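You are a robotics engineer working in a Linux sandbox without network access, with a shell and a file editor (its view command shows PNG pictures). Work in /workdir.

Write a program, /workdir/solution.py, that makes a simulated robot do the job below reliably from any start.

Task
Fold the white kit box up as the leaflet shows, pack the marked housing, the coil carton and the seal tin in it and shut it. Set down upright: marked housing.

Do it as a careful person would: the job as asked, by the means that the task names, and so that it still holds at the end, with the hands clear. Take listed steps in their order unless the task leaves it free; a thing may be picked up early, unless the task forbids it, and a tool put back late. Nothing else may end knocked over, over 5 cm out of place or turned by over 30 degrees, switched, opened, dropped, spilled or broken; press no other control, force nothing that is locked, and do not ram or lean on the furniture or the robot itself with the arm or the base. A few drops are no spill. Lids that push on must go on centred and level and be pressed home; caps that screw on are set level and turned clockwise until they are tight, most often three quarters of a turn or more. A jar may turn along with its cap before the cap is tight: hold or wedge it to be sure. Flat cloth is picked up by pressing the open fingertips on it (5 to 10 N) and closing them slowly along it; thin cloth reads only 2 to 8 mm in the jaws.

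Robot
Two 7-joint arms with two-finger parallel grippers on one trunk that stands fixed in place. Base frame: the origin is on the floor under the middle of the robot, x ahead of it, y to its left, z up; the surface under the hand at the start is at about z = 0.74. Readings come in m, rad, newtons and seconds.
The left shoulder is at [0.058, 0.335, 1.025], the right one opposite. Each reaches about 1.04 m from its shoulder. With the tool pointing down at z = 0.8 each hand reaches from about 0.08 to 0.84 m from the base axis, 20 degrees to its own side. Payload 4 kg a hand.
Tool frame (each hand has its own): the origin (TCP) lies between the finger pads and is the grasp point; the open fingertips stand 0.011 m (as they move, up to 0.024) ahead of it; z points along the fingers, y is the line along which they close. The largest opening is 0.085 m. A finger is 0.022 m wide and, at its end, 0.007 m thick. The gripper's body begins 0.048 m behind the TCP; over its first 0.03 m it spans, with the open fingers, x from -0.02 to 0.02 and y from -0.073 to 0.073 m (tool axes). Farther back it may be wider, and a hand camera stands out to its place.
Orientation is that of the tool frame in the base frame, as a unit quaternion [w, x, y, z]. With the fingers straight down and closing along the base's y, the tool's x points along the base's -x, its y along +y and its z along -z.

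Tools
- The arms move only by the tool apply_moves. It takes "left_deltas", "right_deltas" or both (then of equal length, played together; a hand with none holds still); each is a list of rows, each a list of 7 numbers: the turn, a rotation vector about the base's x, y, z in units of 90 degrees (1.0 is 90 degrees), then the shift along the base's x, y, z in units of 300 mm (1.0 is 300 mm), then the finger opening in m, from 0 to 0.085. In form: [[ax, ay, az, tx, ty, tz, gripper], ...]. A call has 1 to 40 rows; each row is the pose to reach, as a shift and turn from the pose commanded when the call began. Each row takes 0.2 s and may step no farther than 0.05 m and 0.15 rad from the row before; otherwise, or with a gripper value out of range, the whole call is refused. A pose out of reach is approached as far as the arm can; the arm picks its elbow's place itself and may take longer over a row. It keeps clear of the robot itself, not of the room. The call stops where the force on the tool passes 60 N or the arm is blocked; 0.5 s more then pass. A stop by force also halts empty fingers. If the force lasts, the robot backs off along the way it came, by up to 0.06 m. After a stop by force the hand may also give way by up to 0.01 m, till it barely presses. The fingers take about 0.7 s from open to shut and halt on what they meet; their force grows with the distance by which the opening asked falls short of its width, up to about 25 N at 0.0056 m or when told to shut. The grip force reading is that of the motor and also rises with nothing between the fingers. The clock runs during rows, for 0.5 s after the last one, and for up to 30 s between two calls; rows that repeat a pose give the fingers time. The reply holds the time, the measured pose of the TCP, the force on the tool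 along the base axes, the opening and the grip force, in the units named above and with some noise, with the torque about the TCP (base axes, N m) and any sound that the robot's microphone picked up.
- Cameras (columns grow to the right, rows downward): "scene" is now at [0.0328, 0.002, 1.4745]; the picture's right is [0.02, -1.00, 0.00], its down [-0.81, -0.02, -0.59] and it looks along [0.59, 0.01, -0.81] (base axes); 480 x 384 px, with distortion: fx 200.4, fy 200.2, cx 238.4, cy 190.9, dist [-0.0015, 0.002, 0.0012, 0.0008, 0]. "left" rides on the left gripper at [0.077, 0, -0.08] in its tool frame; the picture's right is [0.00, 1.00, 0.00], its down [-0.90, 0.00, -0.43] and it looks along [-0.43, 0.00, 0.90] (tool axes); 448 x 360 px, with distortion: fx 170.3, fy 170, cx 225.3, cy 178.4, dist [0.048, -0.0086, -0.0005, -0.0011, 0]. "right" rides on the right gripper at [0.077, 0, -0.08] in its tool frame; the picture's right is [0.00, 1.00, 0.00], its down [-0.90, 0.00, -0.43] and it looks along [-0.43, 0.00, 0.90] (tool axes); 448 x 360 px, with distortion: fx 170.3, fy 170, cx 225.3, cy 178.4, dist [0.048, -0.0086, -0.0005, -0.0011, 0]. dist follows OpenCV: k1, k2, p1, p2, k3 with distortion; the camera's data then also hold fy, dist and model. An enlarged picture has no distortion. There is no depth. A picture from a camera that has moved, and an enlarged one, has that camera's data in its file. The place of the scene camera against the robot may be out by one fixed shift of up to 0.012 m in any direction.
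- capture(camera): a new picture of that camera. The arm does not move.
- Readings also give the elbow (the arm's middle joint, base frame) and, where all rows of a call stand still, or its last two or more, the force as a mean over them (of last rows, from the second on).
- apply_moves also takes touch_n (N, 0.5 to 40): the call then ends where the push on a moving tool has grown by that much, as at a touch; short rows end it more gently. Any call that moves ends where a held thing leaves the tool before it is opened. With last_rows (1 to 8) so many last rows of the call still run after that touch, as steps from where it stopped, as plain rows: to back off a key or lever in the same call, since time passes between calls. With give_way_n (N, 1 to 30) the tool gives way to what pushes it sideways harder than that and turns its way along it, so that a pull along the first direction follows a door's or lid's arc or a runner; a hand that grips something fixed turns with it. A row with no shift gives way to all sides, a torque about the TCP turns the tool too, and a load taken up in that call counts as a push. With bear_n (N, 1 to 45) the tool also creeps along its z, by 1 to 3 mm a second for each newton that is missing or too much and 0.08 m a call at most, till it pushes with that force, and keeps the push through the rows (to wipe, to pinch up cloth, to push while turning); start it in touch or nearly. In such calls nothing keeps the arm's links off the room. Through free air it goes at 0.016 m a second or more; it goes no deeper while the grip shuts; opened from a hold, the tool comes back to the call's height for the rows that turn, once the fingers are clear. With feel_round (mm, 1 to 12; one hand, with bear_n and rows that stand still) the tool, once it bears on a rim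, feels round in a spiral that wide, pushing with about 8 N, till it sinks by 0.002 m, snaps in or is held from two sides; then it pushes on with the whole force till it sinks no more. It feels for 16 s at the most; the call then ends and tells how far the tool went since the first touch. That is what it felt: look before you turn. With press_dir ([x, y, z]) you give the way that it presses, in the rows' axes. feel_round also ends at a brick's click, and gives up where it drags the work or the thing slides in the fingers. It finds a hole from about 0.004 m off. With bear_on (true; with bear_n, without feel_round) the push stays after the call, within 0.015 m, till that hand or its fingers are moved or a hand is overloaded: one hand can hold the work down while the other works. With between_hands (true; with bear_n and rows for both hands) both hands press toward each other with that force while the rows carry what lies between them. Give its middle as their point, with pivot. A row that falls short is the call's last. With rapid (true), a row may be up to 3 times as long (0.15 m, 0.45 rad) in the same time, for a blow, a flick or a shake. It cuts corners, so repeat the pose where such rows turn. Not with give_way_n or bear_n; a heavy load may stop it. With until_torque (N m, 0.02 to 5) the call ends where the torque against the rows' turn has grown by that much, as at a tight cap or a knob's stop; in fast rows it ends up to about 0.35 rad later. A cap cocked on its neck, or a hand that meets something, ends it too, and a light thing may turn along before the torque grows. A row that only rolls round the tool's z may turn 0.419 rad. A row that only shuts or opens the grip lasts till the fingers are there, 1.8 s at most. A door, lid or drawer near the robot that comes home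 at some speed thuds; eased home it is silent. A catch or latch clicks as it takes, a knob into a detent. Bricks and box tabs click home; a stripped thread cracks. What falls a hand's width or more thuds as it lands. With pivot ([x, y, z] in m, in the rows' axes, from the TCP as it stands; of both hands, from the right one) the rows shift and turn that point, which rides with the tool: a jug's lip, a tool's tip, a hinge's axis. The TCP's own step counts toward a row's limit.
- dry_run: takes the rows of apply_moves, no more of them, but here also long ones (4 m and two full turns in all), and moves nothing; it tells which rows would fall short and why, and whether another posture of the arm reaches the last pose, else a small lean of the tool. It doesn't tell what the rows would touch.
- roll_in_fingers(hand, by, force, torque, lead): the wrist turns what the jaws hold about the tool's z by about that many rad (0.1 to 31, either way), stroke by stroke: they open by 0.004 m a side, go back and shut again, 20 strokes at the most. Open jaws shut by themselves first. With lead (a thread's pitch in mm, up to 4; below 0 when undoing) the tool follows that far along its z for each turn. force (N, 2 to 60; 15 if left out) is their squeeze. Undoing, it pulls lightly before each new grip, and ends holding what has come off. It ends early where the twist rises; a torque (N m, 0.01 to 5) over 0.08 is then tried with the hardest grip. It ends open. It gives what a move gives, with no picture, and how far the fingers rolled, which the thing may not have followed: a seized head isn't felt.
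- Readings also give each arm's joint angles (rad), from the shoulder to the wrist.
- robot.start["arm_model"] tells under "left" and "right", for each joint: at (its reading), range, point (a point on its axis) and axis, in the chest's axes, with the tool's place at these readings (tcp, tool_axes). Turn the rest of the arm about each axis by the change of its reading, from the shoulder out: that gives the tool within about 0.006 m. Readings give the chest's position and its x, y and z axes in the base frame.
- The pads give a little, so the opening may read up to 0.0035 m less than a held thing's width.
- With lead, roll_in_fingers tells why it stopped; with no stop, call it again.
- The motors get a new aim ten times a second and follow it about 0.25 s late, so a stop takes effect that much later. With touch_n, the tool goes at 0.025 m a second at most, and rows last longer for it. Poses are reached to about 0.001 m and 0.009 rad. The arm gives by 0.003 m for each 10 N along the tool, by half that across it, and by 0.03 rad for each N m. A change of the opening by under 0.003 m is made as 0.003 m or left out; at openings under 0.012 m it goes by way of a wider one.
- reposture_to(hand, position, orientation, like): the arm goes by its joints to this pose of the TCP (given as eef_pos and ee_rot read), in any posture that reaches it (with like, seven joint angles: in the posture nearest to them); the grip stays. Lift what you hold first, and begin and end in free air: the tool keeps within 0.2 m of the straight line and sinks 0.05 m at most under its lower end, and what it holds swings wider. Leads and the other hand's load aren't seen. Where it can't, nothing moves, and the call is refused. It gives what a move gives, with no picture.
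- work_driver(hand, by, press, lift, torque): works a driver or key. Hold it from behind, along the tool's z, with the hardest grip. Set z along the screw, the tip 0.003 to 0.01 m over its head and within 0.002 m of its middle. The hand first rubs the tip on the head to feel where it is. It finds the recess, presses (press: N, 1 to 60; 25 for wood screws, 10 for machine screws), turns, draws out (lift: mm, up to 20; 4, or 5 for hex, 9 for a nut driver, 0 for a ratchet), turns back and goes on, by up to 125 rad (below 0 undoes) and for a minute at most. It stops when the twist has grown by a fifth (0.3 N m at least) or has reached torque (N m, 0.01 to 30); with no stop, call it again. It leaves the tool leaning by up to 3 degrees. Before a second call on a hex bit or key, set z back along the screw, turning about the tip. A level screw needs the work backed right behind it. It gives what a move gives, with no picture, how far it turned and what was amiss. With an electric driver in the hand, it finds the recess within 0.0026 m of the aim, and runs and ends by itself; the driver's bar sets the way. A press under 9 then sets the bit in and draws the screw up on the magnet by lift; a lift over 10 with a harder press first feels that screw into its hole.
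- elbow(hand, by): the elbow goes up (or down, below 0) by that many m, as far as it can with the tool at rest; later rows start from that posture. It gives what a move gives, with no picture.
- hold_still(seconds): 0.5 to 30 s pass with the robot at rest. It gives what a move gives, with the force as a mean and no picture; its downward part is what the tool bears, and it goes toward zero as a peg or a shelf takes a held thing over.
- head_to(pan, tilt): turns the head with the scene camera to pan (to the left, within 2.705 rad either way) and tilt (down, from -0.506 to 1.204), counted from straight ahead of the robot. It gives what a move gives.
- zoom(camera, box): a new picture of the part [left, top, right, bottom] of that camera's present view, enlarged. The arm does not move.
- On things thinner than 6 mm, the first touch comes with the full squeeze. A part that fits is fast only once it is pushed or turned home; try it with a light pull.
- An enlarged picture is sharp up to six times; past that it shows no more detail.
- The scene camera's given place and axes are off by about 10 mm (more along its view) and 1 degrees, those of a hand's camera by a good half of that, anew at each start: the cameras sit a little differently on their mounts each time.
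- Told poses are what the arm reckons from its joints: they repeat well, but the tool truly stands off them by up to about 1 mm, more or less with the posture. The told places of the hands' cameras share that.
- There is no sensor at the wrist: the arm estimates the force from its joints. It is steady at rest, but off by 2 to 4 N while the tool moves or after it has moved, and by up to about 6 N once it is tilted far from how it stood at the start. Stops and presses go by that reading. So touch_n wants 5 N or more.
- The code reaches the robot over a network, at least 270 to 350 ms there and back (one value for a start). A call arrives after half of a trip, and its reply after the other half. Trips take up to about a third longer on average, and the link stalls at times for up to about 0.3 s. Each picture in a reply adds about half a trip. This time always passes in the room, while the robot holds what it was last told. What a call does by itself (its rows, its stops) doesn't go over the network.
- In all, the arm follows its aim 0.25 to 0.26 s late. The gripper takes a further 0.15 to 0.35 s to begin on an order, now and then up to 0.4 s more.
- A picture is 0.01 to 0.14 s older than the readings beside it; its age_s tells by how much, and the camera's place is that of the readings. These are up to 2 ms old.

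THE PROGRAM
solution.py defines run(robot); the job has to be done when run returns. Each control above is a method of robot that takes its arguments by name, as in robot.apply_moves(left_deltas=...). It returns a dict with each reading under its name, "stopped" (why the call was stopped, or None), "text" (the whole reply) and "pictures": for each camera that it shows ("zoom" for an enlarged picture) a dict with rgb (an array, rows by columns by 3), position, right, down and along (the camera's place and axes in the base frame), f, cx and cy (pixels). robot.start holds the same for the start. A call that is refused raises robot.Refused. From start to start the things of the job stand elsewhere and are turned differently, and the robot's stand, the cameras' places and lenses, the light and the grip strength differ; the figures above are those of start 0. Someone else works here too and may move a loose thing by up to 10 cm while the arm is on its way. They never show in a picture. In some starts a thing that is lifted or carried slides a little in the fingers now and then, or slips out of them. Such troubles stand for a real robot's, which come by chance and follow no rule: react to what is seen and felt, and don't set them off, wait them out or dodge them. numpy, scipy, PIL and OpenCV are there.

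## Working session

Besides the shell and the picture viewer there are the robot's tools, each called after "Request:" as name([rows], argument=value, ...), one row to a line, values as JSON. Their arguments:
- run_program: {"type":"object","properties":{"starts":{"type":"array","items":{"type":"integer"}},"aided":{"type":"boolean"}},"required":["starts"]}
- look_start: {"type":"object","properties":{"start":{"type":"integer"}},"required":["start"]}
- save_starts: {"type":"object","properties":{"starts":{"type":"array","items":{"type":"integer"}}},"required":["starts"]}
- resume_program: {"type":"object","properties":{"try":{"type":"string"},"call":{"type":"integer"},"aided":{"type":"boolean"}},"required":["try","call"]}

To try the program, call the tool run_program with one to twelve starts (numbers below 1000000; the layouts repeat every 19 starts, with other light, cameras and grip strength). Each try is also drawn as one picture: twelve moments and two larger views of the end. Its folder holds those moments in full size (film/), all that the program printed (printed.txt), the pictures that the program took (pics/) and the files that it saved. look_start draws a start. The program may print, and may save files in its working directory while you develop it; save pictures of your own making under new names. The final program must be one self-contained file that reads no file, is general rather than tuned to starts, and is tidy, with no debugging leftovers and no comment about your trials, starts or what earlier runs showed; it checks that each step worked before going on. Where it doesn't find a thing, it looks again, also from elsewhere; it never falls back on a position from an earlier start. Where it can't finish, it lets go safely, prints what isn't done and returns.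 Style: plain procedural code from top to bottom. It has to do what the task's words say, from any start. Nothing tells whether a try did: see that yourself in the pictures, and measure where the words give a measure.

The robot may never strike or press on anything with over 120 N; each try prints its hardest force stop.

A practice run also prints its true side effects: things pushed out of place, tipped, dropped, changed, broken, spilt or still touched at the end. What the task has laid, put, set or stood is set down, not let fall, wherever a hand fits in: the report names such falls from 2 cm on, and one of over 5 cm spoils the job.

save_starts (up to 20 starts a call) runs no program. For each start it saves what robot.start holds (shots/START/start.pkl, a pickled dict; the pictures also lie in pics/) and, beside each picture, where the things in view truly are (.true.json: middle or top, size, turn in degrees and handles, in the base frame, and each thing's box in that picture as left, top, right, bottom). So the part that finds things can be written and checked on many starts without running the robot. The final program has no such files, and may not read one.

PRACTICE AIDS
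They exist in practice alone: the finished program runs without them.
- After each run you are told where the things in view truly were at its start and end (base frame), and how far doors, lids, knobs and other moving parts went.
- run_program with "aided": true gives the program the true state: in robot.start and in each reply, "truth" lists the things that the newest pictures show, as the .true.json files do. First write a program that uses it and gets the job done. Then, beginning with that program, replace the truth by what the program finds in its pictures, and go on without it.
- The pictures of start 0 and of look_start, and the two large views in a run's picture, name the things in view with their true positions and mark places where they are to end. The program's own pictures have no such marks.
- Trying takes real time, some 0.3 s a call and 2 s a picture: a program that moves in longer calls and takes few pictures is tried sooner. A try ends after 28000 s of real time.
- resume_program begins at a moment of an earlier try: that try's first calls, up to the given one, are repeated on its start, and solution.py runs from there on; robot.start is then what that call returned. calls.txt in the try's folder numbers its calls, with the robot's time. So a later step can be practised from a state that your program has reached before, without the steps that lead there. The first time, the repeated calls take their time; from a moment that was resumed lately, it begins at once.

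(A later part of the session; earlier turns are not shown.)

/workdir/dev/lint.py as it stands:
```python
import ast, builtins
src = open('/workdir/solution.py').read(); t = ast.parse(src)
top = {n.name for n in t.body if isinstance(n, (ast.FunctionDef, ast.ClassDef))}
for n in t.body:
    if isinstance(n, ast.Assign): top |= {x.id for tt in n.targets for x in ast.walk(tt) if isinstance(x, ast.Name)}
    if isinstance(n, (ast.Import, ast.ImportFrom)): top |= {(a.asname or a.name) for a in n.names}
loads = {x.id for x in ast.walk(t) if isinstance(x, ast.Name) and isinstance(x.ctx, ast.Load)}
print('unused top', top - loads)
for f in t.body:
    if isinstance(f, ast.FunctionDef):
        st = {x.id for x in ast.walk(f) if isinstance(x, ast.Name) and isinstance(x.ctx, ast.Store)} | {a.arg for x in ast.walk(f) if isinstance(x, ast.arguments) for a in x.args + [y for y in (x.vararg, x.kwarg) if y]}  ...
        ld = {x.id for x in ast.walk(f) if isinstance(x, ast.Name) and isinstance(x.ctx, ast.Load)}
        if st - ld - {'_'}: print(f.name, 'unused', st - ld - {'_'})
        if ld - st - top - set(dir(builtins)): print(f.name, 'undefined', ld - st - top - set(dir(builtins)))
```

Request:
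resume_program(try="067_start74", call=235, aided=true)

```text
start 74: the program ran to its end; ended at 721 s after 79 calls; force stops 0; side effects: none; picture: runs/082_start74/film.png
truly, at the start (base frame, m): white kit box middle [0.437, 0.082, 0.741], turned 18.0 degrees; marked housing middle [0.539, -0.159, 0.756], turned 108.0 degrees; white kit box inside top [0.436, 0.084, 0.743], turned 18.0 degrees; coil carton middle [0.449, -0.184, 0.755], turned -101.0 degrees; seal tin middle [0.314, -0.163, 0.75], turned -126.0 degrees; red air hose middle [0.46, -0.435, 0.743]; red plug middle [0.341, -0.405, 0.747], turned -90.0 degrees; white kit box back wall middle [0.411, 0.162, 0.741], turned to -0.0 degrees (shut 90.0, open 0.0); white kit box lid middle [0.387, 0.236, 0.741], turned to -0.0 degrees (shut 90.0, open 0.0); white kit box right back ear middle [0.509, 0.193, 0.741], turned to 0.0 degrees (shut 90.0, open 0.0); white kit box right lid wing middle [0.474, 0.267, 0.741], turned to 0.0 degrees (shut 90.0, open 0.0); white kit box right side middle [0.535, 0.114, 0.741], turned to 0.0 degrees (shut 90.0, open 0.0); white kit box left back ear middle [0.313, 0.129, 0.741], turned to 0.0 degrees (shut 90.0, open 0.0); red plug middle [0.341, -0.465, 0.747], turned -90.0 degrees; white kit box left lid wing middle [0.298, 0.209, 0.741], turned to 0.0 degrees (shut 90.0, open 0.0); white kit box left side middle [0.339, 0.05, 0.741], turned to 0.0 degrees (shut 90.0, open 0.0)
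truly, at the end (base frame, m): white kit box middle [0.476, 0.143, 0.741], turned -2.0 degrees; marked housing middle [0.472, 0.149, 0.759], turned 88.0 degrees; white kit box inside top [0.476, 0.144, 0.743], turned -2.0 degrees; coil carton middle [0.426, 0.133, 0.758], turned -78.0 degrees; seal tin middle [0.522, 0.134, 0.753], turned -165.0 degrees; red plug middle [0.341, -0.405, 0.747], turned -90.0 degrees; red air hose middle [0.46, -0.435, 0.743]; red plug middle [0.341, -0.465, 0.747], turned -90.0 degrees; yellow plug middle [0.341, -0.525, 0.747], turned -90.0 degrees; white kit box left back ear middle [0.421, 0.203, 0.763], turned to 89.3 degrees (shut 90.0, open 0.0); white kit box back wall middle [0.478, 0.205, 0.763], turned to 87.0 degrees (shut 90.0, open 0.0); white kit box right back ear middle [0.535, 0.199, 0.763], turned to 89.3 degrees (shut 90.0, open 0.0); white kit box lid middle [0.476, 0.15, 0.785], turned to 92.6 degrees (shut 90.0, open 0.0); white kit box left lid wing middle [0.399, 0.15, 0.769], turned to 90.9 degrees (shut 90.0, open 0.0); white kit box left side middle [0.394, 0.146, 0.763], turned to 89.4 degrees (shut 90.0, open 0.0); folded work t-shirt middle [0.478, 0.788, 0.77], turned -89.0 degrees
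truly, parts that move: white kit box back wall turns from 90 (shut) to 0 (open) degrees: -0 at the start, -0.5 to 89.4 on the way, 87 at the end; white kit box lid turns from 90 (shut) to 0 (open) degrees: -0 at the start, -0.1 to 92.6 on the way, 92.6 at the end; white kit box right back ear turns from 90 (shut) to 0 (open) degrees: 0 at the start, -4.8 to 160.2 on the way, 89.3 at the end; white kit box right lid wing turns from 90 (shut) to 0 (open) degrees: 0 at the start, 0 to 159.4 on the way, 92.6 at the end; white kit box right side turns from 90 (shut) to 0 (open) degrees: 0 at the start, 0 to 136.7 on the way, 89.4 at the end; white kit box left back ear turns from 90 (shut) to 0 (open) degrees: 0 at the start, -6.3 to 162.6 on the way, 89.3 at the end; white kit box left lid wing turns from 90 (shut) to 0 (open) degrees: 0 at the start, 0 to 156.9 on the way, 90.9 at the end; white kit box left side turns from 90 (shut) to 0 (open) degrees: 0 at the start, 0 to 137.4 on the way, 89.4 at the end
Could not shut the lid: the lid does not come up.
The box is folded, packed and shut.
```

```bash
cd /workdir && sed -E 's/Ls=[0-9]+ Rs=[0-9]+ //; s/LFe=[0-9]+ RFe=[0-9]+ //; s/ F=[0-9]+ T=[0-9]+ I=[0-9]+//' runs/082_start74/log.txt | cut -c1-150 | sed -n 3,70p
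```

```text
  out t535 LBe=28 Lw=92 off -0.6,-1.0,0.2 | L -55,73,22 F0,-0,-1 g0 R 1,-59,47 F-6,-5,27 g0
  knocked t543 LBe=55 RBe=88 Fl=55 Lw=92 Rw=94 off -0.8,-1.1,0.1 | L -80,308,250 F-0,1,-1 g85 R -50,-521,250 F2,1,1 g85
SHUT THE LID
  look v3 moved 0.9 q0.91 s1.00 err -0.8,-1.8,0.1
  look v4 moved 0.2 q0.91 s0.88 err -0.8,-1.8,0.2
  press f0 -0 k 2.0 t559 LBe=55 RBe=88 off -0.8,-1.8,0.2 | L -82,306,250 F0,-0,-1 g85 R 0,-60,48 F-6,-5,24 g0
  lid push t568 Lid=2 Fl=56 Lw=92 Rw=94 off -0.5,-1.7,0.1 | L -0,188,21 F2,3,-2 g60 R 1,-59,47 F-5,-5,24 g0
  lid arc t571 Lid=28 Fl=55 Lw=92 Rw=94 off 0.0,-1.5,0.2 | L -1,169,82 F2,1,-3 g60 R 1,-59,47 F-5,-5,24 g0
  lid rel t576 LBe=55 RBe=88 Fl=55 off 0.2,-0.9,0.2 | L -1,257,132 F2,-1,-3 g60 R 2,-59,48 F-4,-4,23 g0
  lid under t582 Lid=13 Fl=55 Lw=92 Rw=94 off 0.5,-0.7,0.1 | L 0,214,10 F3,0,-3 g0 R 2,-59,48 F-5,-2,21 g0
  lid up t588 LBe=56 RBe=88 Lid=36 off 0.5,-0.3,0.2 | L -1,18,133 F2,0,-2 g0 R 3,-59,47 F-5,-2,20 g0
  look v5 moved 2.6 q0.86 s0.58 err -0.8,-2.2,-0.3 B=2(-0) Lid=35(36) Fl=61(?)
SNAG shut the lid the lid does not come up
  look v7 moved 1.3 q0.91 s1.00 err -1.1,-1.6,-0.2 B=-3(-0) Lid=41(36) Fl=55(56)
  look v8 moved 0.0 q0.90 s1.00 err -0.8,-1.8,0.0 B=-3(?) Lid=41(?) Fl=55(56)
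  look v9 moved 0.2 q0.90 s0.88 err -0.7,-1.9,0.6 B=-3(0) Lid=41(36) Fl=55(?)
  press f0 1 k 1.3 t624 LBe=56 RBe=88 Lid=36 off -0.7,-1.9,0.6 | L -83,305,251 F-0,1,-1 g85 R 1,-59,48 F-10,-8,31 g0
  ear over t631 LBe=56 RBe=160 Rw=94 off -1.4,-0.2,1.8 | L 55,31,10 F-0,1,-2 g0 R 2,-57,48 F-7,-3,29 g0
  look v10 moved 6.7 q0.79 s0.89 err -1.2,-6.6,-0.7 RBe=103(94)
  look v11 moved 4.9 q0.89 s0.88 err -1.2,-1.7,0.5 B=-4(-0) Lid=35(?) Fl=53(53)
  ear over t647 LBe=163 RBe=94 Lw=92 off 2.7,-0.4,-1.4 | L -55,31,10 F3,-1,-1 g0 R 3,-58,48 F-4,-1,30 g0
  look v12 moved 3.8 q0.90 s0.88 err -0.9,-1.4,0.2 LBe=98(94)
  look v13 moved 0.2 q0.90 s0.88 err -1.0,-1.2,0.1 B=-3(-0) Lid=34(?) Fl=53(53)
  lid under t666 Lid=30 Fl=53 Lw=92 Rw=94 off -0.7,-0.9,0.2 | L -0,214,9 F3,1,-2 g0 R 1,-59,48 F-4,-1,29 g0
  prised t672 LBe=100 RBe=94 B=59 Lid=66 Fl=53 Rw=94 off -0.5,-0.9,0.3 | L 1,74,56 F3,4,-1 g0 R 2,-59,47 F-3,-1,30 g0
  look v14 moved 0.6 q0.86 s0.86 err -1.1,-0.9,0.3 B=25(?) Lid=44(39) Fl=53(53)
  freed t679 LBe=94 RBe=94 Lid=39 Fl=53 off -1.1,-0.9,0.3 | L -1,224,105 F3,-1,-1 g0 R 1,-59,47 F-2,-1,30 g0
  behind t682 RBe=94 B=40 Lid=56 Fl=53 Lw=92 Rw=94 off -0.8,-0.8,0.3 | L 0,123,62 F2,0,-2 g80 R 1,-59,47 F-2,-1,30 g0
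  lid 52 t686 LBe=94 RBe=94 B=89 Lid=54 Fl=53 Rw=93 off -0.8,-0.8,0.3 | L 1,33,63 F2,1,-2 g81 R 1,-59,47 F-2,-2,29 g0
  lid low t692 RFe=90 LBe=94 RBe=94 B=86 Lid=70 Fl=53 Lw=91 Rw=93 off -0.7,-2.5,0.3 | L 0,30,56 F2,-1,-1 g81 R 1,-98,69 F-1,2,-0 g0
  flap in t696 LBe=89 RBe=89 B=84 Lid=72 Fl=104 Rw=93 off -1.1,-1.8,0.0 | L -0,30,56 F2,0,-0 g81 R 1,-57,48 F1,-1,2 g0
  flap down t698 LBe=89 RBe=89 B=86 Lid=82 Fl=110 Rw=93 off -1.1,-1.8,0.0 | L 0,27,48 F-1,2,4 g81 R 0,-57,48 F0,-3,1 g0
  flap deep t699 LBe=89 RBe=89 B=86 Lid=83 Fl=110 Rw=93 off -1.1,-1.8,0.0 | L 0,25,47 F-1,0,11 g83 R 0,-58,48 F0,-1,1 g0
  flap left t701 Rs=89 LBe=89 RBe=89 B=86 Lid=87 Fl=90 Lw=91 Rw=93 off -1.1,-1.8,0.1 | L 0,27,41 F1,1,0 g81 R 1,-111,68 F-0,2,0 g0
  home t702 Rs=89 LBe=89 RBe=89 B=87 Lid=92 Fl=87 Lw=91 Rw=93 off -1.1,-1.8,0.1 | L 0,26,34 F1,-1,2 g81 R 1,-110,67 F-0,1,1 g0
  look v15 moved 0.3 q0.94 s1.00 err -0.8,-1.8,0.3 B=90(87) Lid=92(93) Fl=99(?)
  shut t721 Ls=89 LBe=89 RBe=89 B=87 Lid=93 Lw=91 off -0.8,-1.8,0.3 | L -90,301,250 F1,-1,-1 g85 R -53,-527,250 F1,1,-0 g85
end t721 cpu 7
```

```bash
cd /workdir && python3 dev/mk.py && python3 dev/lint.py; awk 'length>140{print FILENAME": "FNR}' solution.py; diff dev/clean_073.py solution.py; cp solution.py dev/clean_083.py
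```

```text
unused top {'run'}
469,470c469,470
<     last = lid(fold('back wall'), fold('lid'), fold('flap'))
<     return [last, lid(87, 93, 86), lid(85, 78, 88), lid(80, 68, 70), lid(53, 46, 57), lid(53, 50, 40), lid(50, 14, 55), lid(5, 0, 55)]
---
>     return [lid(*angles) for angles in ((fold('back wall'), fold('lid'), fold('flap')), (87, 93, 86), (85, 78, 88), (80, 68, 70),
>                                         (53, 46, 57), (53, 50, 40), (50, 14, 55), (30, 42, 55), (0, 38, 55), (5, 0, 55))]
962a963,968
>     if measured('right')[2] > 30:
>         # The last panel has slipped in between the fingers. Held bent for a while, it will lie lower the next time.
>         wait(5)
>         move(step=10, right=[outer(4, 9, 0, 56)] * 4 + [outer(6, 75, 0, 56)])
>         S['folds'].update(front(52, 30, 40))
>         raise Snag('the front jams between the fingers')
1280a1287,1308
> def get_under_lid():
>     move(left=[raised('left', 110)] + [leading_finger(point) for point in ((288, 110), (288, 60), (258, 16))])
>     move(step=12, left=leading_finger((209.5, 15)))
> 
> 
> def free_back_wall():
>     """For a wall that has stayed down under the lid: the ears, which may block it, go in again, and a finger pushes close to it."""
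>     for sx in (1, -1):
>         S['folds']['ear', sx, 1] = 70
>         turn_ear('left', sx, 1)
>         S['folds']['ear', sx, 1] = 90
>         look()
>     get_under_lid()
>     move(step=12, left=leading_finger((118, 15)))
>     move(step=6, left=[leading_finger(on_lid(back, 50, 20)) for back in (10, 20, 30, 45, 60, 70)])
>     wait(3)
>     move(step=20, left=[leading_finger(point) for point in ((130, 60), (220, 110))])
>     look()
>     if fold('back wall') < 15:
>         raise Snag('the back wall does not come up')
> 
> 
1298,1299c1326
<     move(left=[raised('left', 110)] + [leading_finger(point) for point in ((288, 110), (288, 60), (258, 16))])
<     move(step=12, left=leading_finger((209.5, 15)))
---
>     get_under_lid()
1303c1330
<     look(lid(91, 27, fold('flap')), lid(5, 0, fold('flap')))
---
>     look(*[lid(back, top, fold('flap')) for back, top in ((91, 27), (5, 0), (0, 38))])
1342c1369,1371
<     if fold('lid') < 38:
---
>     if fold('back wall') < 15 and fold('lid') > 20:
>         free_back_wall()
>     if fold('lid') < 32:
```

Request:
run_program(starts=[201,3001,3002,3003,3004,3005,3006,3007,3008,3009,3010,3011])

```text
start 201: the program ran to its end; ended at 753 s after 308 calls; force stops 0; side effects: none; picture: runs/083_start201/film.png
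truly, at the start (base frame, m): white kit box middle [0.595, 0.2, 0.741], turned 174.0 degrees; marked housing middle [0.618, -0.145, 0.756], turned 75.0 degrees; white kit box inside top [0.595, 0.198, 0.743], turned 174.0 degrees; coil carton middle [0.535, -0.207, 0.755], turned 162.0 degrees; seal tin middle [0.758, -0.102, 0.75], turned 20.0 degrees; white kit box right side middle [0.493, 0.21, 0.741], turned to 0.0 degrees (shut 90.0, open 0.0); white kit box right front ear middle [0.502, 0.295, 0.741], turned to -0.0 degrees (shut 90.0, open 0.0); white kit box right back ear middle [0.484, 0.128, 0.741], turned to 0.0 degrees (shut 90.0, open 0.0); white kit box front wall middle [0.604, 0.282, 0.741], turned to -0.0 degrees (shut 90.0, open 0.0); white kit box wall top middle [0.607, 0.307, 0.741], turned to -0.0 degrees (shut 90.0, open 0.0); white kit box inner wall middle [0.609, 0.332, 0.741], turned to 0.0 degrees (shut 90.0, open 0.0); white kit box back wall middle [0.587, 0.117, 0.741], turned to -0.0 degrees (shut 90.0, open 0.0); white kit box right lid wing middle [0.486, 0.046, 0.741], turned to 0.0 degrees (shut 90.0, open 0.0); white kit box left side middle [0.698, 0.189, 0.741], turned to 0.0 degrees (shut 90.0, open 0.0); white kit box left front ear middle [0.707, 0.274, 0.741], turned to -0.0 degrees (shut 90.0, open 0.0); white kit box lid middle [0.579, 0.039, 0.741], turned to -0.0 degrees (shut 90.0, open 0.0)
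truly, at the end (base frame, m): white kit box middle [0.506, 0.148, 0.741], turned 1.0 degrees; marked housing middle [0.501, 0.154, 0.759], turned 91.0 degrees; white kit box inside top [0.506, 0.15, 0.743], turned 1.0 degrees; coil carton middle [0.464, 0.152, 0.758], turned 90.0 degrees; seal tin middle [0.545, 0.154, 0.753], turned 14.0 degrees; red plug middle [0.441, -0.405, 0.747], turned -90.0 degrees; red plug middle [0.441, -0.465, 0.747], turned -90.0 degrees; yellow plug middle [0.441, -0.525, 0.747], turned -90.0 degrees; red air hose middle [0.56, -0.435, 0.743]; white kit box left back ear middle [0.448, 0.206, 0.763], turned to 89.3 degrees (shut 90.0, open 0.0); white kit box back wall middle [0.505, 0.211, 0.763], turned to 87.1 degrees (shut 90.0, open 0.0); white kit box right back ear middle [0.562, 0.208, 0.763], turned to 89.3 degrees (shut 90.0, open 0.0); white kit box left lid wing middle [0.43, 0.152, 0.768], turned to 93.0 degrees (shut 90.0, open 0.0); white kit box lid middle [0.506, 0.155, 0.784], turned to 93.8 degrees (shut 90.0, open 0.0); white kit box left side middle [0.424, 0.147, 0.763], turned to 89.4 degrees (shut 90.0, open 0.0); white kit box right lid wing middle [0.582, 0.154, 0.768], turned to 94.0 degrees (shut 90.0, open 0.0)
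truly, parts that move: white kit box right side turns from 90 (shut) to 0 (open) degrees: 0 at the start, 0 to 136.1 on the way, 89.5 at the end; white kit box right front ear turns from 90 (shut) to 0 (open) degrees: -0 at the start, -3.5 to 155.1 on the way, 89.5 at the end; white kit box right back ear turns from 90 (shut) to 0 (open) degrees: 0 at the start, -3.5 to 153.9 on the way, 89.3 at the end; white kit box front wall turns from 90 (shut) to 0 (open) degrees: -0 at the start, -0 to 91.8 on the way, 89.3 at the end; white kit box wall top turns from 90 (shut) to 0 (open) degrees: -0 at the start, -0 to 93.7 on the way, 91.9 at the end; white kit box inner wall turns from 90 (shut) to 0 (open) degrees: 0 at the start, 0 to 122.9 on the way, 87.2 at the end; white kit box back wall turns from 90 (shut) to 0 (open) degrees: -0 at the start, -0.4 to 90.6 on the way, 87.1 at the end; white kit box right lid wing turns from 90 (shut) to 0 (open) degrees: 0 at the start, 0 to 160.9 on the way, 94 at the end
The box is folded, packed and shut.

start 3001: the program ran to its end; ended at 628 s after 273 calls; force stops 0; side effects: none; picture: runs/083_start3001/film.png
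truly, at the start (base frame, m): white kit box middle [0.459, 0.2, 0.741], turned -5.0 degrees; marked housing middle [0.507, -0.115, 0.756], turned -57.0 degrees; white kit box inside top [0.459, 0.202, 0.743], turned -5.0 degrees; coil carton middle [0.27, -0.12, 0.755], turned -31.0 degrees; seal tin middle [0.331, 0.0, 0.75], turned 54.0 degrees; white kit box back wall middle [0.466, 0.283, 0.741], turned to -0.0 degrees (shut 90.0, open 0.0); white kit box lid middle [0.472, 0.361, 0.741], turned to -0.0 degrees (shut 90.0, open 0.0); white kit box right back ear middle [0.568, 0.274, 0.741], turned to 0.0 degrees (shut 90.0, open 0.0); white kit box left back ear middle [0.363, 0.291, 0.741], turned to 0.0 degrees (shut 90.0, open 0.0); white kit box right lid wing middle [0.565, 0.356, 0.741], turned to 0.0 degrees (shut 90.0, open 0.0); white kit box left lid wing middle [0.38, 0.372, 0.741], turned to 0.0 degrees (shut 90.0, open 0.0); white kit box right side middle [0.562, 0.192, 0.741], turned to 0.0 degrees (shut 90.0, open 0.0); white kit box left side middle [0.356, 0.209, 0.741], turned to 0.0 degrees (shut 90.0, open 0.0); white kit box lid flap middle [0.478, 0.434, 0.741], turned to 0.0 degrees (shut 90.0, open 0.0); leaflet middle [0.721, 0.223, 0.873], turned -91.0 degrees; white kit box front wall middle [0.452, 0.117, 0.741], turned to -0.0 degrees (shut 90.0, open 0.0)
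truly, at the end (base frame, m): white kit box middle [0.462, 0.208, 0.741], turned -2.0 degrees; marked housing middle [0.457, 0.212, 0.759], turned -92.0 degrees; white kit box inside top [0.462, 0.21, 0.743], turned -2.0 degrees; seal tin middle [0.502, 0.212, 0.753], turned 13.0 degrees; red air hose middle [0.41, -0.335, 0.743]; red plug middle [0.291, -0.365, 0.747], turned -90.0 degrees; yellow plug middle [0.291, -0.425, 0.747], turned -90.0 degrees; red plug middle [0.291, -0.305, 0.747], turned -90.0 degrees; white kit box left back ear middle [0.407, 0.268, 0.763], turned to 89.3 degrees (shut 90.0, open 0.0); white kit box back wall middle [0.464, 0.271, 0.763], turned to 87.1 degrees (shut 90.0, open 0.0); white kit box right back ear middle [0.521, 0.265, 0.763], turned to 89.3 degrees (shut 90.0, open 0.0); white kit box lid middle [0.462, 0.215, 0.784], turned to 93.3 degrees (shut 90.0, open 0.0); white kit box left lid wing middle [0.386, 0.215, 0.768], turned to 92.6 degrees (shut 90.0, open 0.0); white kit box left side middle [0.38, 0.21, 0.763], turned to 89.5 degrees (shut 90.0, open 0.0); white kit box right lid wing middle [0.538, 0.21, 0.768], turned to 92.3 degrees (shut 90.0, open 0.0); white kit box right side middle [0.544, 0.205, 0.763], turned to 89.5 degrees (shut 90.0, open 0.0)
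truly, parts that move: white kit box back wall turns from 90 (shut) to 0 (open) degrees: -0 at the start, -0.5 to 90.6 on the way, 87.1 at the end; white kit box lid turns from 90 (shut) to 0 (open) degrees: -0 at the start, -0.1 to 93.3 on the way, 93.3 at the end; white kit box right back ear turns from 90 (shut) to 0 (open) degrees: 0 at the start, -4.4 to 154.4 on the way, 89.3 at the end; white kit box left back ear turns from 90 (shut) to 0 (open) degrees: 0 at the start, -5.3 to 152.6 on the way, 89.3 at the end; white kit box right lid wing turns from 90 (shut) to 0 (open) degrees: 0 at the start, 0 to 157.4 on the way, 92.3 at the end; white kit box left lid wing turns from 90 (shut) to 0 (open) degrees: 0 at the start, 0 to 157.6 on the way, 92.6 at the end; white kit box right side turns from 90 (shut) to 0 (open) degrees: 0 at the start, 0 to 136.5 on the way, 89.5 at the end; white kit box left side turns from 90 (shut) to 0 (open) degrees: 0 at the start, -0.1 to 137 on the way, 89.5 at the end
The box is folded, packed and shut.

start 3002: the program ran to its end; ended at 727 s after 307 calls; force stops 0; side effects: none; picture: runs/083_start3002/film.png
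truly, at the start (base frame, m): white kit box middle [0.553, 0.071, 0.741], turned -147.0 degrees; marked housing middle [0.404, 0.014, 0.756], turned -137.0 degrees; white kit box inside top [0.553, 0.069, 0.743], turned -147.0 degrees; coil carton middle [0.516, -0.14, 0.755], turned 95.0 degrees; seal tin middle [0.767, -0.171, 0.75], turned -65.0 degrees; white kit box inner wall middle [0.481, 0.182, 0.741], turned to 0.0 degrees (shut 90.0, open 0.0); red plug middle [0.441, -0.355, 0.747], turned -90.0 degrees; white kit box wall top middle [0.494, 0.162, 0.741], turned to -0.0 degrees (shut 90.0, open 0.0); white kit box right front ear middle [0.42, 0.087, 0.741], turned to -0.0 degrees (shut 90.0, open 0.0); white kit box front wall middle [0.507, 0.141, 0.741], turned to -0.0 degrees (shut 90.0, open 0.0); white kit box right lid wing middle [0.563, -0.117, 0.741], turned to 0.0 degrees (shut 90.0, open 0.0); red air hose middle [0.56, -0.385, 0.743]; red plug middle [0.441, -0.415, 0.747], turned -90.0 degrees; white kit box right side middle [0.466, 0.015, 0.741], turned to 0.0 degrees (shut 90.0, open 0.0); white kit box left front ear middle [0.593, 0.198, 0.741], turned to -0.0 degrees (shut 90.0, open 0.0); white kit box right back ear middle [0.511, -0.054, 0.741], turned to 0.0 degrees (shut 90.0, open 0.0)
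truly, at the end (base frame, m): white kit box middle [0.543, 0.19, 0.741], turned 0.0 degrees; marked housing middle [0.539, 0.196, 0.759], turned -89.0 degrees; white kit box inside top [0.543, 0.192, 0.743], turned 0.0 degrees; coil carton middle [0.497, 0.196, 0.758], turned 90.0 degrees; seal tin middle [0.584, 0.196, 0.753], turned -67.0 degrees; red plug middle [0.441, -0.355, 0.747], turned -90.0 degrees; red plug middle [0.441, -0.415, 0.747], turned -90.0 degrees; yellow plug middle [0.441, -0.475, 0.747], turned -90.0 degrees; red air hose middle [0.56, -0.385, 0.743]; white kit box left back ear middle [0.486, 0.249, 0.763], turned to 89.3 degrees (shut 90.0, open 0.0); white kit box back wall middle [0.544, 0.253, 0.763], turned to 87.0 degrees (shut 90.0, open 0.0); white kit box left lid wing middle [0.467, 0.195, 0.769], turned to 92.4 degrees (shut 90.0, open 0.0); white kit box left side middle [0.462, 0.19, 0.763], turned to 89.2 degrees (shut 90.0, open 0.0); white kit box lid middle [0.543, 0.197, 0.785], turned to 92.7 degrees (shut 90.0, open 0.0); white kit box right back ear middle [0.601, 0.248, 0.763], turned to 89.3 degrees (shut 90.0, open 0.0); white kit box left front ear middle [0.488, 0.132, 0.763], turned to 89.5 degrees (shut 90.0, open 0.0)
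truly, parts that move: white kit box inner wall turns from 90 (shut) to 0 (open) degrees: 0 at the start, 0 to 123.3 on the way, 89.3 at the end; white kit box wall top turns from 90 (shut) to 0 (open) degrees: -0 at the start, -0 to 91.7 on the way, 89.8 at the end; white kit box right front ear turns from 90 (shut) to 0 (open) degrees: -0 at the start, -1.9 to 156.6 on the way, 89.5 at the end; white kit box front wall turns from 90 (shut) to 0 (open) degrees: -0 at the start, -0 to 91.8 on the way, 89.3 at the end; white kit box right lid wing turns from 90 (shut) to 0 (open) degrees: 0 at the start, 0 to 158.6 on the way, 92.8 at the end; white kit box right side turns from 90 (shut) to 0 (open) degrees: 0 at the start, 0 to 135.2 on the way, 89.2 at the end; white kit box left front ear turns from 90 (shut) to 0 (open) degrees: -0 at the start, -6.3 to 152.8 on the way, 89.5 at the end; white kit box right back ear turns from 90 (shut) to 0 (open) degrees: 0 at the start, -1.8 to 156.4 on the way, 89.3 at the end
The box is folded, packed and shut.

start 3003: the program ran to its end; ended at 654 s after 278 calls; force stops 0; side effects: none; picture: runs/083_start3003/film.png
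truly, at the start (base frame, m): white kit box middle [0.336, 0.071, 0.741], turned -6.0 degrees; marked housing middle [0.577, -0.008, 0.756], turned -132.0 degrees; white kit box inside top [0.336, 0.073, 0.743], turned -6.0 degrees; coil carton middle [0.602, -0.106, 0.755], turned 51.0 degrees; seal tin middle [0.266, -0.133, 0.75], turned 29.0 degrees; white kit box right lid wing middle [0.445, 0.224, 0.741], turned to 0.0 degrees (shut 90.0, open 0.0); white kit box right back ear middle [0.447, 0.142, 0.741], turned to 0.0 degrees (shut 90.0, open 0.0); white kit box lid middle [0.352, 0.231, 0.741], turned to -0.0 degrees (shut 90.0, open 0.0); white kit box lid flap middle [0.36, 0.304, 0.741], turned to 0.0 degrees (shut 90.0, open 0.0); white kit box back wall middle [0.344, 0.154, 0.741], turned to -0.0 degrees (shut 90.0, open 0.0); red air hose middle [0.41, -0.335, 0.743]; white kit box right side middle [0.438, 0.06, 0.741], turned to 0.0 degrees (shut 90.0, open 0.0); leaflet middle [0.757, 0.203, 0.873], turned -84.0 degrees; white kit box right front ear middle [0.429, -0.025, 0.741], turned to -0.0 degrees (shut 90.0, open 0.0); white kit box left lid wing middle [0.26, 0.244, 0.741], turned to 0.0 degrees (shut 90.0, open 0.0); red plug middle [0.291, -0.305, 0.747], turned -90.0 degrees
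truly, at the end (base frame, m): white kit box middle [0.448, 0.164, 0.741], turned -4.0 degrees; marked housing middle [0.444, 0.172, 0.759], turned -94.0 degrees; white kit box inside top [0.448, 0.166, 0.743], turned -4.0 degrees; coil carton middle [0.403, 0.174, 0.758], turned 86.0 degrees; red air hose middle [0.41, -0.335, 0.743]; red plug middle [0.291, -0.365, 0.747], turned -90.0 degrees; yellow plug middle [0.291, -0.425, 0.747], turned -90.0 degrees; red plug middle [0.291, -0.305, 0.747], turned -90.0 degrees; white kit box left back ear middle [0.395, 0.227, 0.763], turned to 89.3 degrees (shut 90.0, open 0.0); white kit box back wall middle [0.452, 0.227, 0.763], turned to 87.1 degrees (shut 90.0, open 0.0); white kit box right back ear middle [0.509, 0.218, 0.763], turned to 89.3 degrees (shut 90.0, open 0.0); white kit box lid middle [0.449, 0.171, 0.784], turned to 93.1 degrees (shut 90.0, open 0.0); white kit box left lid wing middle [0.373, 0.174, 0.768], turned to 93.6 degrees (shut 90.0, open 0.0); white kit box left side middle [0.367, 0.17, 0.763], turned to 89.5 degrees (shut 90.0, open 0.0); white kit box right lid wing middle [0.525, 0.163, 0.768], turned to 92.2 degrees (shut 90.0, open 0.0); white kit box right side middle [0.529, 0.158, 0.763], turned to 89.5 degrees (shut 90.0, open 0.0)
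truly, parts that move: white kit box right lid wing turns from 90 (shut) to 0 (open) degrees: 0 at the start, 0 to 157.6 on the way, 92.2 at the end; white kit box right back ear turns from 90 (shut) to 0 (open) degrees: 0 at the start, -3.6 to 155 on the way, 89.3 at the end; white kit box lid turns from 90 (shut) to 0 (open) degrees: -0 at the start, -0.1 to 93.1 on the way, 93.1 at the end; white kit box lid flap turns from 90 (shut) to 0 (open) degrees: 0 at the start, 0 to 112 on the way, 86.3 at the end; white kit box back wall turns from 90 (shut) to 0 (open) degrees: -0 at the start, -0.5 to 90.6 on the way, 87.1 at the end; white kit box right side turns from 90 (shut) to 0 (open) degrees: 0 at the start, 0 to 136.1 on the way, 89.5 at the end; white kit box right front ear turns from 90 (shut) to 0 (open) degrees: -0 at the start, -3.6 to 155.2 on the way, 89.5 at the end; white kit box left lid wing turns from 90 (shut) to 0 (open) degrees: 0 at the start, 0 to 159.8 on the way, 93.6 at the end
The box is folded, packed and shut.

start 3004: the program ran to its end; ended at 624 s after 274 calls; force stops 0; side effects: none; picture: runs/083_start3004/film.png
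truly, at the start (base frame, m): white kit box middle [0.403, 0.226, 0.741], turned -9.0 degrees; marked housing middle [0.545, -0.006, 0.756], turned -150.0 degrees; white kit box inside top [0.403, 0.227, 0.743], turned -9.0 degrees; coil carton middle [0.263, 0.018, 0.755], turned 80.0 degrees; seal tin middle [0.271, -0.143, 0.75], turned 60.0 degrees; leaflet middle [0.695, 0.298, 0.873], turned -85.0 degrees; white kit box right back ear middle [0.517, 0.292, 0.741], turned to 0.0 degrees (shut 90.0, open 0.0); white kit box right lid wing middle [0.519, 0.373, 0.741], turned to 0.0 degrees (shut 90.0, open 0.0); white kit box lid middle [0.427, 0.385, 0.741], turned to -0.0 degrees (shut 90.0, open 0.0); white kit box back wall middle [0.415, 0.308, 0.741], turned to -0.0 degrees (shut 90.0, open 0.0); white kit box right side middle [0.505, 0.21, 0.741], turned to 0.0 degrees (shut 90.0, open 0.0); white kit box lid flap middle [0.438, 0.458, 0.741], turned to 0.0 degrees (shut 90.0, open 0.0); white kit box right front ear middle [0.491, 0.126, 0.741], turned to -0.0 degrees (shut 90.0, open 0.0); white kit box left lid wing middle [0.336, 0.402, 0.741], turned to 0.0 degrees (shut 90.0, open 0.0); white kit box left back ear middle [0.313, 0.323, 0.741], turned to 0.0 degrees (shut 90.0, open 0.0); white kit box front wall middle [0.39, 0.143, 0.741], turned to -0.0 degrees (shut 90.0, open 0.0)
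truly, at the end (base frame, m): white kit box middle [0.416, 0.201, 0.741], turned -2.0 degrees; marked housing middle [0.411, 0.208, 0.759], turned -91.0 degrees; white kit box inside top [0.416, 0.203, 0.743], turned -2.0 degrees; red air hose middle [0.41, -0.335, 0.743]; red plug middle [0.291, -0.365, 0.747], turned -90.0 degrees; yellow plug middle [0.291, -0.425, 0.747], turned -90.0 degrees; red plug middle [0.291, -0.305, 0.747], turned -90.0 degrees; white kit box back wall middle [0.419, 0.264, 0.763], turned to 87.0 degrees (shut 90.0, open 0.0); white kit box left back ear middle [0.361, 0.262, 0.763], turned to 89.3 degrees (shut 90.0, open 0.0); white kit box right back ear middle [0.476, 0.257, 0.763], turned to 89.3 degrees (shut 90.0, open 0.0); white kit box lid middle [0.417, 0.208, 0.785], turned to 92.4 degrees (shut 90.0, open 0.0); white kit box left lid wing middle [0.341, 0.208, 0.769], turned to 94.0 degrees (shut 90.0, open 0.0); white kit box left side middle [0.335, 0.204, 0.763], turned to 89.5 degrees (shut 90.0, open 0.0); white kit box right lid wing middle [0.492, 0.203, 0.769], turned to 95.1 degrees (shut 90.0, open 0.0); white kit box right side middle [0.498, 0.198, 0.763], turned to 89.5 degrees (shut 90.0, open 0.0); leaflet middle [0.695, 0.298, 0.873], turned -85.0 degrees
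truly, parts that move: white kit box right back ear turns from 90 (shut) to 0 (open) degrees: 0 at the start, -2.9 to 156.7 on the way, 89.3 at the end; white kit box right lid wing turns from 90 (shut) to 0 (open) degrees: 0 at the start, 0 to 162.4 on the way, 95.1 at the end; white kit box lid turns from 90 (shut) to 0 (open) degrees: -0 at the start, -0.2 to 92.4 on the way, 92.4 at the end; white kit box back wall turns from 90 (shut) to 0 (open) degrees: -0 at the start, -0.4 to 90.6 on the way, 87 at the end; white kit box right side turns from 90 (shut) to 0 (open) degrees: 0 at the start, 0 to 135.8 on the way, 89.5 at the end; white kit box lid flap turns from 90 (shut) to 0 (open) degrees: 0 at the start, 0 to 99.4 on the way, 86.9 at the end; white kit box right front ear turns from 90 (shut) to 0 (open) degrees: -0 at the start, -2.9 to 155.4 on the way, 89.5 at the end; white kit box left lid wing turns from 90 (shut) to 0 (open) degrees: 0 at the start, 0 to 160.3 on the way, 94 at the end
The box is folded, packed and shut.

start 3005: the program ran to its end; ended at 659 s after 280 calls; force stops 0; side effects: none; picture: runs/083_start3005/film.png
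truly, at the start (base frame, m): white kit box middle [0.5, 0.157, 0.741], turned 58.0 degrees; marked housing middle [0.45, -0.111, 0.756], turned -99.0 degrees; white kit box inside top [0.498, 0.158, 0.743], turned 58.0 degrees; coil carton middle [0.543, -0.172, 0.755], turned -146.0 degrees; seal tin middle [0.335, -0.075, 0.75], turned -152.0 degrees; red air hose middle [0.46, -0.385, 0.743]; white kit box right side middle [0.555, 0.244, 0.741], turned to 0.0 degrees (shut 90.0, open 0.0); white kit box back wall middle [0.429, 0.201, 0.741], turned to -0.0 degrees (shut 90.0, open 0.0); white kit box right back ear middle [0.485, 0.288, 0.741], turned to 0.0 degrees (shut 90.0, open 0.0); white kit box front wall middle [0.57, 0.112, 0.741], turned to -0.0 degrees (shut 90.0, open 0.0); red plug middle [0.341, -0.355, 0.747], turned -90.0 degrees; white kit box right front ear middle [0.627, 0.198, 0.741], turned to -0.0 degrees (shut 90.0, open 0.0); white kit box wall top middle [0.591, 0.099, 0.741], turned to -0.0 degrees (shut 90.0, open 0.0); white kit box left side middle [0.444, 0.07, 0.741], turned to 0.0 degrees (shut 90.0, open 0.0); white kit box lid middle [0.364, 0.243, 0.741], turned to -0.0 degrees (shut 90.0, open 0.0); white kit box inner wall middle [0.612, 0.085, 0.741], turned to 0.0 degrees (shut 90.0, open 0.0)
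truly, at the end (base frame, m): white kit box middle [0.469, 0.161, 0.741], turned -2.0 degrees; marked housing middle [0.462, 0.169, 0.759], turned -92.0 degrees; white kit box inside top [0.469, 0.163, 0.743], turned -2.0 degrees; coil carton middle [0.422, 0.169, 0.758], turned -92.0 degrees; seal tin middle [0.51, 0.166, 0.753], turned 174.0 degrees; red plug middle [0.341, -0.355, 0.747], turned -90.0 degrees; red plug middle [0.341, -0.415, 0.747], turned -90.0 degrees; red air hose middle [0.46, -0.385, 0.743]; yellow plug middle [0.341, -0.475, 0.747], turned -90.0 degrees; white kit box left back ear middle [0.413, 0.222, 0.763], turned to 89.3 degrees (shut 90.0, open 0.0); white kit box back wall middle [0.471, 0.224, 0.763], turned to 87.1 degrees (shut 90.0, open 0.0); white kit box right back ear middle [0.528, 0.218, 0.763], turned to 89.3 degrees (shut 90.0, open 0.0); white kit box lid middle [0.469, 0.169, 0.785], turned to 92.7 degrees (shut 90.0, open 0.0); white kit box left lid wing middle [0.393, 0.168, 0.769], turned to 92.1 degrees (shut 90.0, open 0.0); white kit box left side middle [0.387, 0.164, 0.763], turned to 89.6 degrees (shut 90.0, open 0.0); white kit box right lid wing middle [0.544, 0.163, 0.769], turned to 95.2 degrees (shut 90.0, open 0.0)
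truly, parts that move: white kit box right side turns from 90 (shut) to 0 (open) degrees: 0 at the start, 0 to 136.5 on the way, 89.6 at the end; white kit box back wall turns from 90 (shut) to 0 (open) degrees: -0 at the start, -1.2 to 90.6 on the way, 87.1 at the end; white kit box right back ear turns from 90 (shut) to 0 (open) degrees: 0 at the start, -4.5 to 154.2 on the way, 89.3 at the end; white kit box front wall turns from 90 (shut) to 0 (open) degrees: -0 at the start, -0 to 91.6 on the way, 89.3 at the end; white kit box right front ear turns from 90 (shut) to 0 (open) degrees: -0 at the start, -4.5 to 156.5 on the way, 89.5 at the end; white kit box wall top turns from 90 (shut) to 0 (open) degrees: -0 at the start, -0 to 95 on the way, 92.7 at the end; white kit box left side turns from 90 (shut) to 0 (open) degrees: 0 at the start, -0.1 to 137.1 on the way, 89.6 at the end; white kit box lid turns from 90 (shut) to 0 (open) degrees: -0 at the start, -0.4 to 92.7 on the way, 92.7 at the end
The box is folded, packed and shut.

start 3006: the program ran to its end; ended at 607 s after 269 calls; force stops 0; side effects: none; picture: runs/083_start3006/film.png
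truly, at the start (base frame, m): white kit box middle [0.477, 0.155, 0.741], turned 5.0 degrees; marked housing middle [0.575, -0.14, 0.756], turned 162.0 degrees; white kit box inside top [0.476, 0.157, 0.743], turned 5.0 degrees; coil carton middle [0.451, -0.23, 0.755], turned 41.0 degrees; seal tin middle [0.35, -0.223, 0.75], turned 73.0 degrees; white kit box front wall middle [0.483, 0.072, 0.741], turned to -0.0 degrees (shut 90.0, open 0.0); white kit box wall top middle [0.485, 0.047, 0.741], turned to -0.0 degrees (shut 90.0, open 0.0); white kit box left front ear middle [0.381, 0.062, 0.741], turned to -0.0 degrees (shut 90.0, open 0.0); white kit box inner wall middle [0.487, 0.023, 0.741], turned to 0.0 degrees (shut 90.0, open 0.0); red air hose middle [0.46, -0.435, 0.743]; white kit box left side middle [0.374, 0.147, 0.741], turned to 0.0 degrees (shut 90.0, open 0.0); red plug middle [0.341, -0.405, 0.747], turned -90.0 degrees; white kit box right front ear middle [0.586, 0.078, 0.741], turned to -0.0 degrees (shut 90.0, open 0.0); white kit box back wall middle [0.47, 0.238, 0.741], turned to -0.0 degrees (shut 90.0, open 0.0); white kit box right side middle [0.579, 0.163, 0.741], turned to 0.0 degrees (shut 90.0, open 0.0); red plug middle [0.341, -0.465, 0.747], turned -90.0 degrees
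truly, at the end (base frame, m): white kit box middle [0.474, 0.153, 0.741], turned 0.0 degrees; marked housing middle [0.469, 0.158, 0.759], turned 90.0 degrees; white kit box inside top [0.474, 0.155, 0.743], turned 0.0 degrees; coil carton middle [0.429, 0.159, 0.758], turned 90.0 degrees; seal tin middle [0.514, 0.159, 0.753], turned 64.0 degrees; red plug middle [0.341, -0.405, 0.747], turned -90.0 degrees; red air hose middle [0.46, -0.435, 0.743]; red plug middle [0.341, -0.465, 0.747], turned -90.0 degrees; yellow plug middle [0.341, -0.525, 0.747], turned -90.0 degrees; white kit box left back ear middle [0.417, 0.211, 0.763], turned to 89.3 degrees (shut 90.0, open 0.0); white kit box back wall middle [0.474, 0.216, 0.763], turned to 87.0 degrees (shut 90.0, open 0.0); white kit box right back ear middle [0.531, 0.212, 0.763], turned to 89.3 degrees (shut 90.0, open 0.0); white kit box lid middle [0.474, 0.16, 0.784], turned to 93.0 degrees (shut 90.0, open 0.0); white kit box left lid wing middle [0.398, 0.157, 0.769], turned to 91.8 degrees (shut 90.0, open 0.0); white kit box left side middle [0.393, 0.152, 0.763], turned to 89.3 degrees (shut 90.0, open 0.0); white kit box right lid wing middle [0.551, 0.158, 0.769], turned to 91.2 degrees (shut 90.0, open 0.0)
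truly, parts that move: white kit box front wall turns from 90 (shut) to 0 (open) degrees: -0 at the start, -0 to 91.3 on the way, 89.3 at the end; white kit box wall top turns from 90 (shut) to 0 (open) degrees: -0 at the start, -0 to 93 on the way, 91 at the end; white kit box left front ear turns from 90 (shut) to 0 (open) degrees: -0 at the start, -4.2 to 154.6 on the way, 89.5 at the end; white kit box inner wall turns from 90 (shut) to 0 (open) degrees: 0 at the start, 0 to 122.6 on the way, 88 at the end; white kit box left side turns from 90 (shut) to 0 (open) degrees: 0 at the start, 0 to 136.4 on the way, 89.3 at the end; white kit box right front ear turns from 90 (shut) to 0 (open) degrees: -0 at the start, -5 to 155.5 on the way, 89.5 at the end; white kit box back wall turns from 90 (shut) to 0 (open) degrees: -0 at the start, -0.4 to 90.6 on the way, 87 at the end; white kit box right side turns from 90 (shut) to 0 (open) degrees: 0 at the start, 0 to 136.8 on the way, 89.3 at the end
The box is folded, packed and shut.

start 3007: the program ran to its end; ended at 737 s after 301 calls; force stops 0; side effects: none; picture: runs/083_start3007/film.png
truly, at the start (base frame, m): white kit box middle [0.502, 0.044, 0.741], turned -126.0 degrees; marked housing middle [0.545, -0.213, 0.756], turned -53.0 degrees; white kit box inside top [0.504, 0.043, 0.743], turned -126.0 degrees; coil carton middle [0.663, -0.235, 0.755], turned -30.0 degrees; seal tin middle [0.441, -0.263, 0.75], turned 55.0 degrees; red plug middle [0.441, -0.455, 0.747], turned -90.0 degrees; red air hose middle [0.56, -0.485, 0.743]; white kit box front wall middle [0.435, 0.092, 0.741], turned to -0.0 degrees (shut 90.0, open 0.0); white kit box right lid wing middle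 [0.581, -0.128, 0.741], turned to 0.0 degrees (shut 90.0, open 0.0); white kit box wall top middle [0.415, 0.107, 0.741], turned to -0.0 degrees (shut 90.0, open 0.0); white kit box inner wall middle [0.395, 0.121, 0.741], turned to 0.0 degrees (shut 90.0, open 0.0); red plug middle [0.441, -0.515, 0.747], turned -90.0 degrees; white kit box left front ear middle [0.494, 0.177, 0.741], turned to -0.0 degrees (shut 90.0, open 0.0); white kit box left side middle [0.563, 0.127, 0.741], turned to 0.0 degrees (shut 90.0, open 0.0); white kit box right front ear middle [0.373, 0.01, 0.741], turned to -0.0 degrees (shut 90.0, open 0.0); white kit box right back ear middle [0.509, -0.088, 0.741], turned to 0.0 degrees (shut 90.0, open 0.0)
truly, at the end (base frame, m): white kit box middle [0.502, 0.132, 0.741], turned -4.0 degrees; marked housing middle [0.497, 0.136, 0.759], turned -94.0 degrees; white kit box inside top [0.502, 0.133, 0.743], turned -4.0 degrees; coil carton middle [0.459, 0.141, 0.758], turned -96.0 degrees; seal tin middle [0.544, 0.135, 0.753], turned 53.0 degrees; red plug middle [0.441, -0.455, 0.747], turned -90.0 degrees; red plug middle [0.441, -0.515, 0.747], turned -90.0 degrees; red air hose middle [0.56, -0.485, 0.743]; yellow plug middle [0.441, -0.575, 0.747], turned -90.0 degrees; white kit box left back ear middle [0.449, 0.194, 0.763], turned to 89.3 degrees (shut 90.0, open 0.0); white kit box back wall middle [0.506, 0.194, 0.763], turned to 87.0 degrees (shut 90.0, open 0.0); white kit box left lid wing middle [0.426, 0.142, 0.769], turned to 93.7 degrees (shut 90.0, open 0.0); white kit box right back ear middle [0.563, 0.186, 0.763], turned to 89.3 degrees (shut 90.0, open 0.0); white kit box lid middle [0.502, 0.139, 0.784], turned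 to 92.9 degrees (shut 90.0, open 0.0); white kit box left side middle [0.42, 0.138, 0.763], turned to 89.6 degrees (shut 90.0, open 0.0); folded work t-shirt middle [0.578, 0.738, 0.77], turned -89.0 degrees
truly, parts that move: white kit box front wall turns from 90 (shut) to 0 (open) degrees: -0 at the start, -0 to 91.4 on the way, 89.3 at the end; white kit box right lid wing turns from 90 (shut) to 0 (open) degrees: 0 at the start, 0 to 156.4 on the way, 91.6 at the end; white kit box wall top turns from 90 (shut) to 0 (open) degrees: -0 at the start, -0 to 95.8 on the way, 93.3 at the end; white kit box inner wall turns from 90 (shut) to 0 (open) degrees: 0 at the start, 0 to 122.3 on the way, 85.8 at the end; white kit box left front ear turns from 90 (shut) to 0 (open) degrees: -0 at the start, -5.4 to 153.5 on the way, 89.5 at the end; white kit box left side turns from 90 (shut) to 0 (open) degrees: 0 at the start, -0.1 to 137 on the way, 89.6 at the end; white kit box right front ear turns from 90 (shut) to 0 (open) degrees: -0 at the start, -4.4 to 154.5 on the way, 89.5 at the end; white kit box right back ear turns from 90 (shut) to 0 (open) degrees: 0 at the start, -4.3 to 154.7 on the way, 89.3 at the end
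The box is folded, packed and shut.

start 3008: the program ran to its end; ended at 661 s after 291 calls; force stops 0; side effects: none; picture: runs/083_start3008/film.png
truly, at the start (base frame, m): white kit box middle [0.4, 0.19, 0.741], turned 38.0 degrees; marked housing middle [0.641, -0.087, 0.756], turned 68.0 degrees; white kit box inside top [0.399, 0.192, 0.743], turned 38.0 degrees; coil carton middle [0.563, -0.047, 0.755], turned 69.0 degrees; seal tin middle [0.446, -0.07, 0.75], turned -101.0 degrees; leaflet middle [0.744, 0.282, 0.873], turned -84.0 degrees; white kit box right side middle [0.482, 0.253, 0.741], turned to 0.0 degrees (shut 90.0, open 0.0); white kit box right back ear middle [0.431, 0.318, 0.741], turned to 0.0 degrees (shut 90.0, open 0.0); white kit box right front ear middle [0.534, 0.186, 0.741], turned to -0.0 degrees (shut 90.0, open 0.0); white kit box right lid wing middle [0.374, 0.377, 0.741], turned to 0.0 degrees (shut 90.0, open 0.0); white kit box back wall middle [0.35, 0.256, 0.741], turned to -0.0 degrees (shut 90.0, open 0.0); white kit box front wall middle [0.451, 0.124, 0.741], turned to -0.0 degrees (shut 90.0, open 0.0); white kit box wall top middle [0.466, 0.105, 0.741], turned to -0.0 degrees (shut 90.0, open 0.0); white kit box lid middle [0.302, 0.318, 0.741], turned to -0.0 degrees (shut 90.0, open 0.0); white kit box inner wall middle [0.481, 0.085, 0.741], turned to -0.0 degrees (shut 90.0, open 0.0); red plug middle [0.341, -0.255, 0.747], turned -90.0 degrees
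truly, at the end (base frame, m): white kit box middle [0.459, 0.209, 0.741], turned -1.0 degrees; marked housing middle [0.453, 0.216, 0.759], turned 89.0 degrees; white kit box inside top [0.459, 0.21, 0.743], turned -1.0 degrees; coil carton middle [0.412, 0.215, 0.758], turned 90.0 degrees; seal tin middle [0.5, 0.214, 0.753], turned -124.0 degrees; yellow plug middle [0.341, -0.375, 0.747], turned -90.0 degrees; red plug middle [0.341, -0.315, 0.747], turned -90.0 degrees; red air hose middle [0.46, -0.285, 0.743]; red plug middle [0.341, -0.255, 0.747], turned -90.0 degrees; white kit box back wall middle [0.459, 0.271, 0.763], turned to 87.1 degrees (shut 90.0, open 0.0); white kit box right back ear middle [0.517, 0.266, 0.763], turned to 89.3 degrees (shut 90.0, open 0.0); white kit box lid middle [0.459, 0.216, 0.784], turned to 93.0 degrees (shut 90.0, open 0.0); white kit box left lid wing middle [0.383, 0.214, 0.769], turned to 93.3 degrees (shut 90.0, open 0.0); white kit box left side middle [0.377, 0.21, 0.763], turned to 89.5 degrees (shut 90.0, open 0.0); white kit box right lid wing middle [0.535, 0.212, 0.769], turned to 93.7 degrees (shut 90.0, open 0.0); white kit box right side middle [0.54, 0.208, 0.763], turned to 89.5 degrees (shut 90.0, open 0.0)
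truly, parts that move: white kit box right side turns from 90 (shut) to 0 (open) degrees: 0 at the start, 0 to 137.3 on the way, 89.5 at the end; white kit box right back ear turns from 90 (shut) to 0 (open) degrees: 0 at the start, -6.1 to 156 on the way, 89.3 at the end; white kit box right front ear turns from 90 (shut) to 0 (open) degrees: -0 at the start, -6.1 to 155.3 on the way, 89.5 at the end; white kit box right lid wing turns from 90 (shut) to 0 (open) degrees: 0 at the start, 0 to 159.8 on the way, 93.7 at the end; white kit box back wall turns from 90 (shut) to 0 (open) degrees: -0 at the start, -0.4 to 90.6 on the way, 87.1 at the end; white kit box front wall turns from 90 (shut) to 0 (open) degrees: -0 at the start, -0 to 91.4 on the way, 89.3 at the end; white kit box wall top turns from 90 (shut) to 0 (open) degrees: -0 at the start, -0 to 94.6 on the way, 92.4 at the end; white kit box lid turns from 90 (shut) to 0 (open) degrees: -0 at the start, -0.2 to 93 on the way, 93 at the end
Could not pack the coil carton: the coil carton is not in the fingers.
The box is folded, packed and shut.

start 3009: the program ran to its end; ended at 637 s after 270 calls; force stops 0; side effects: none; picture: runs/083_start3009/film.png
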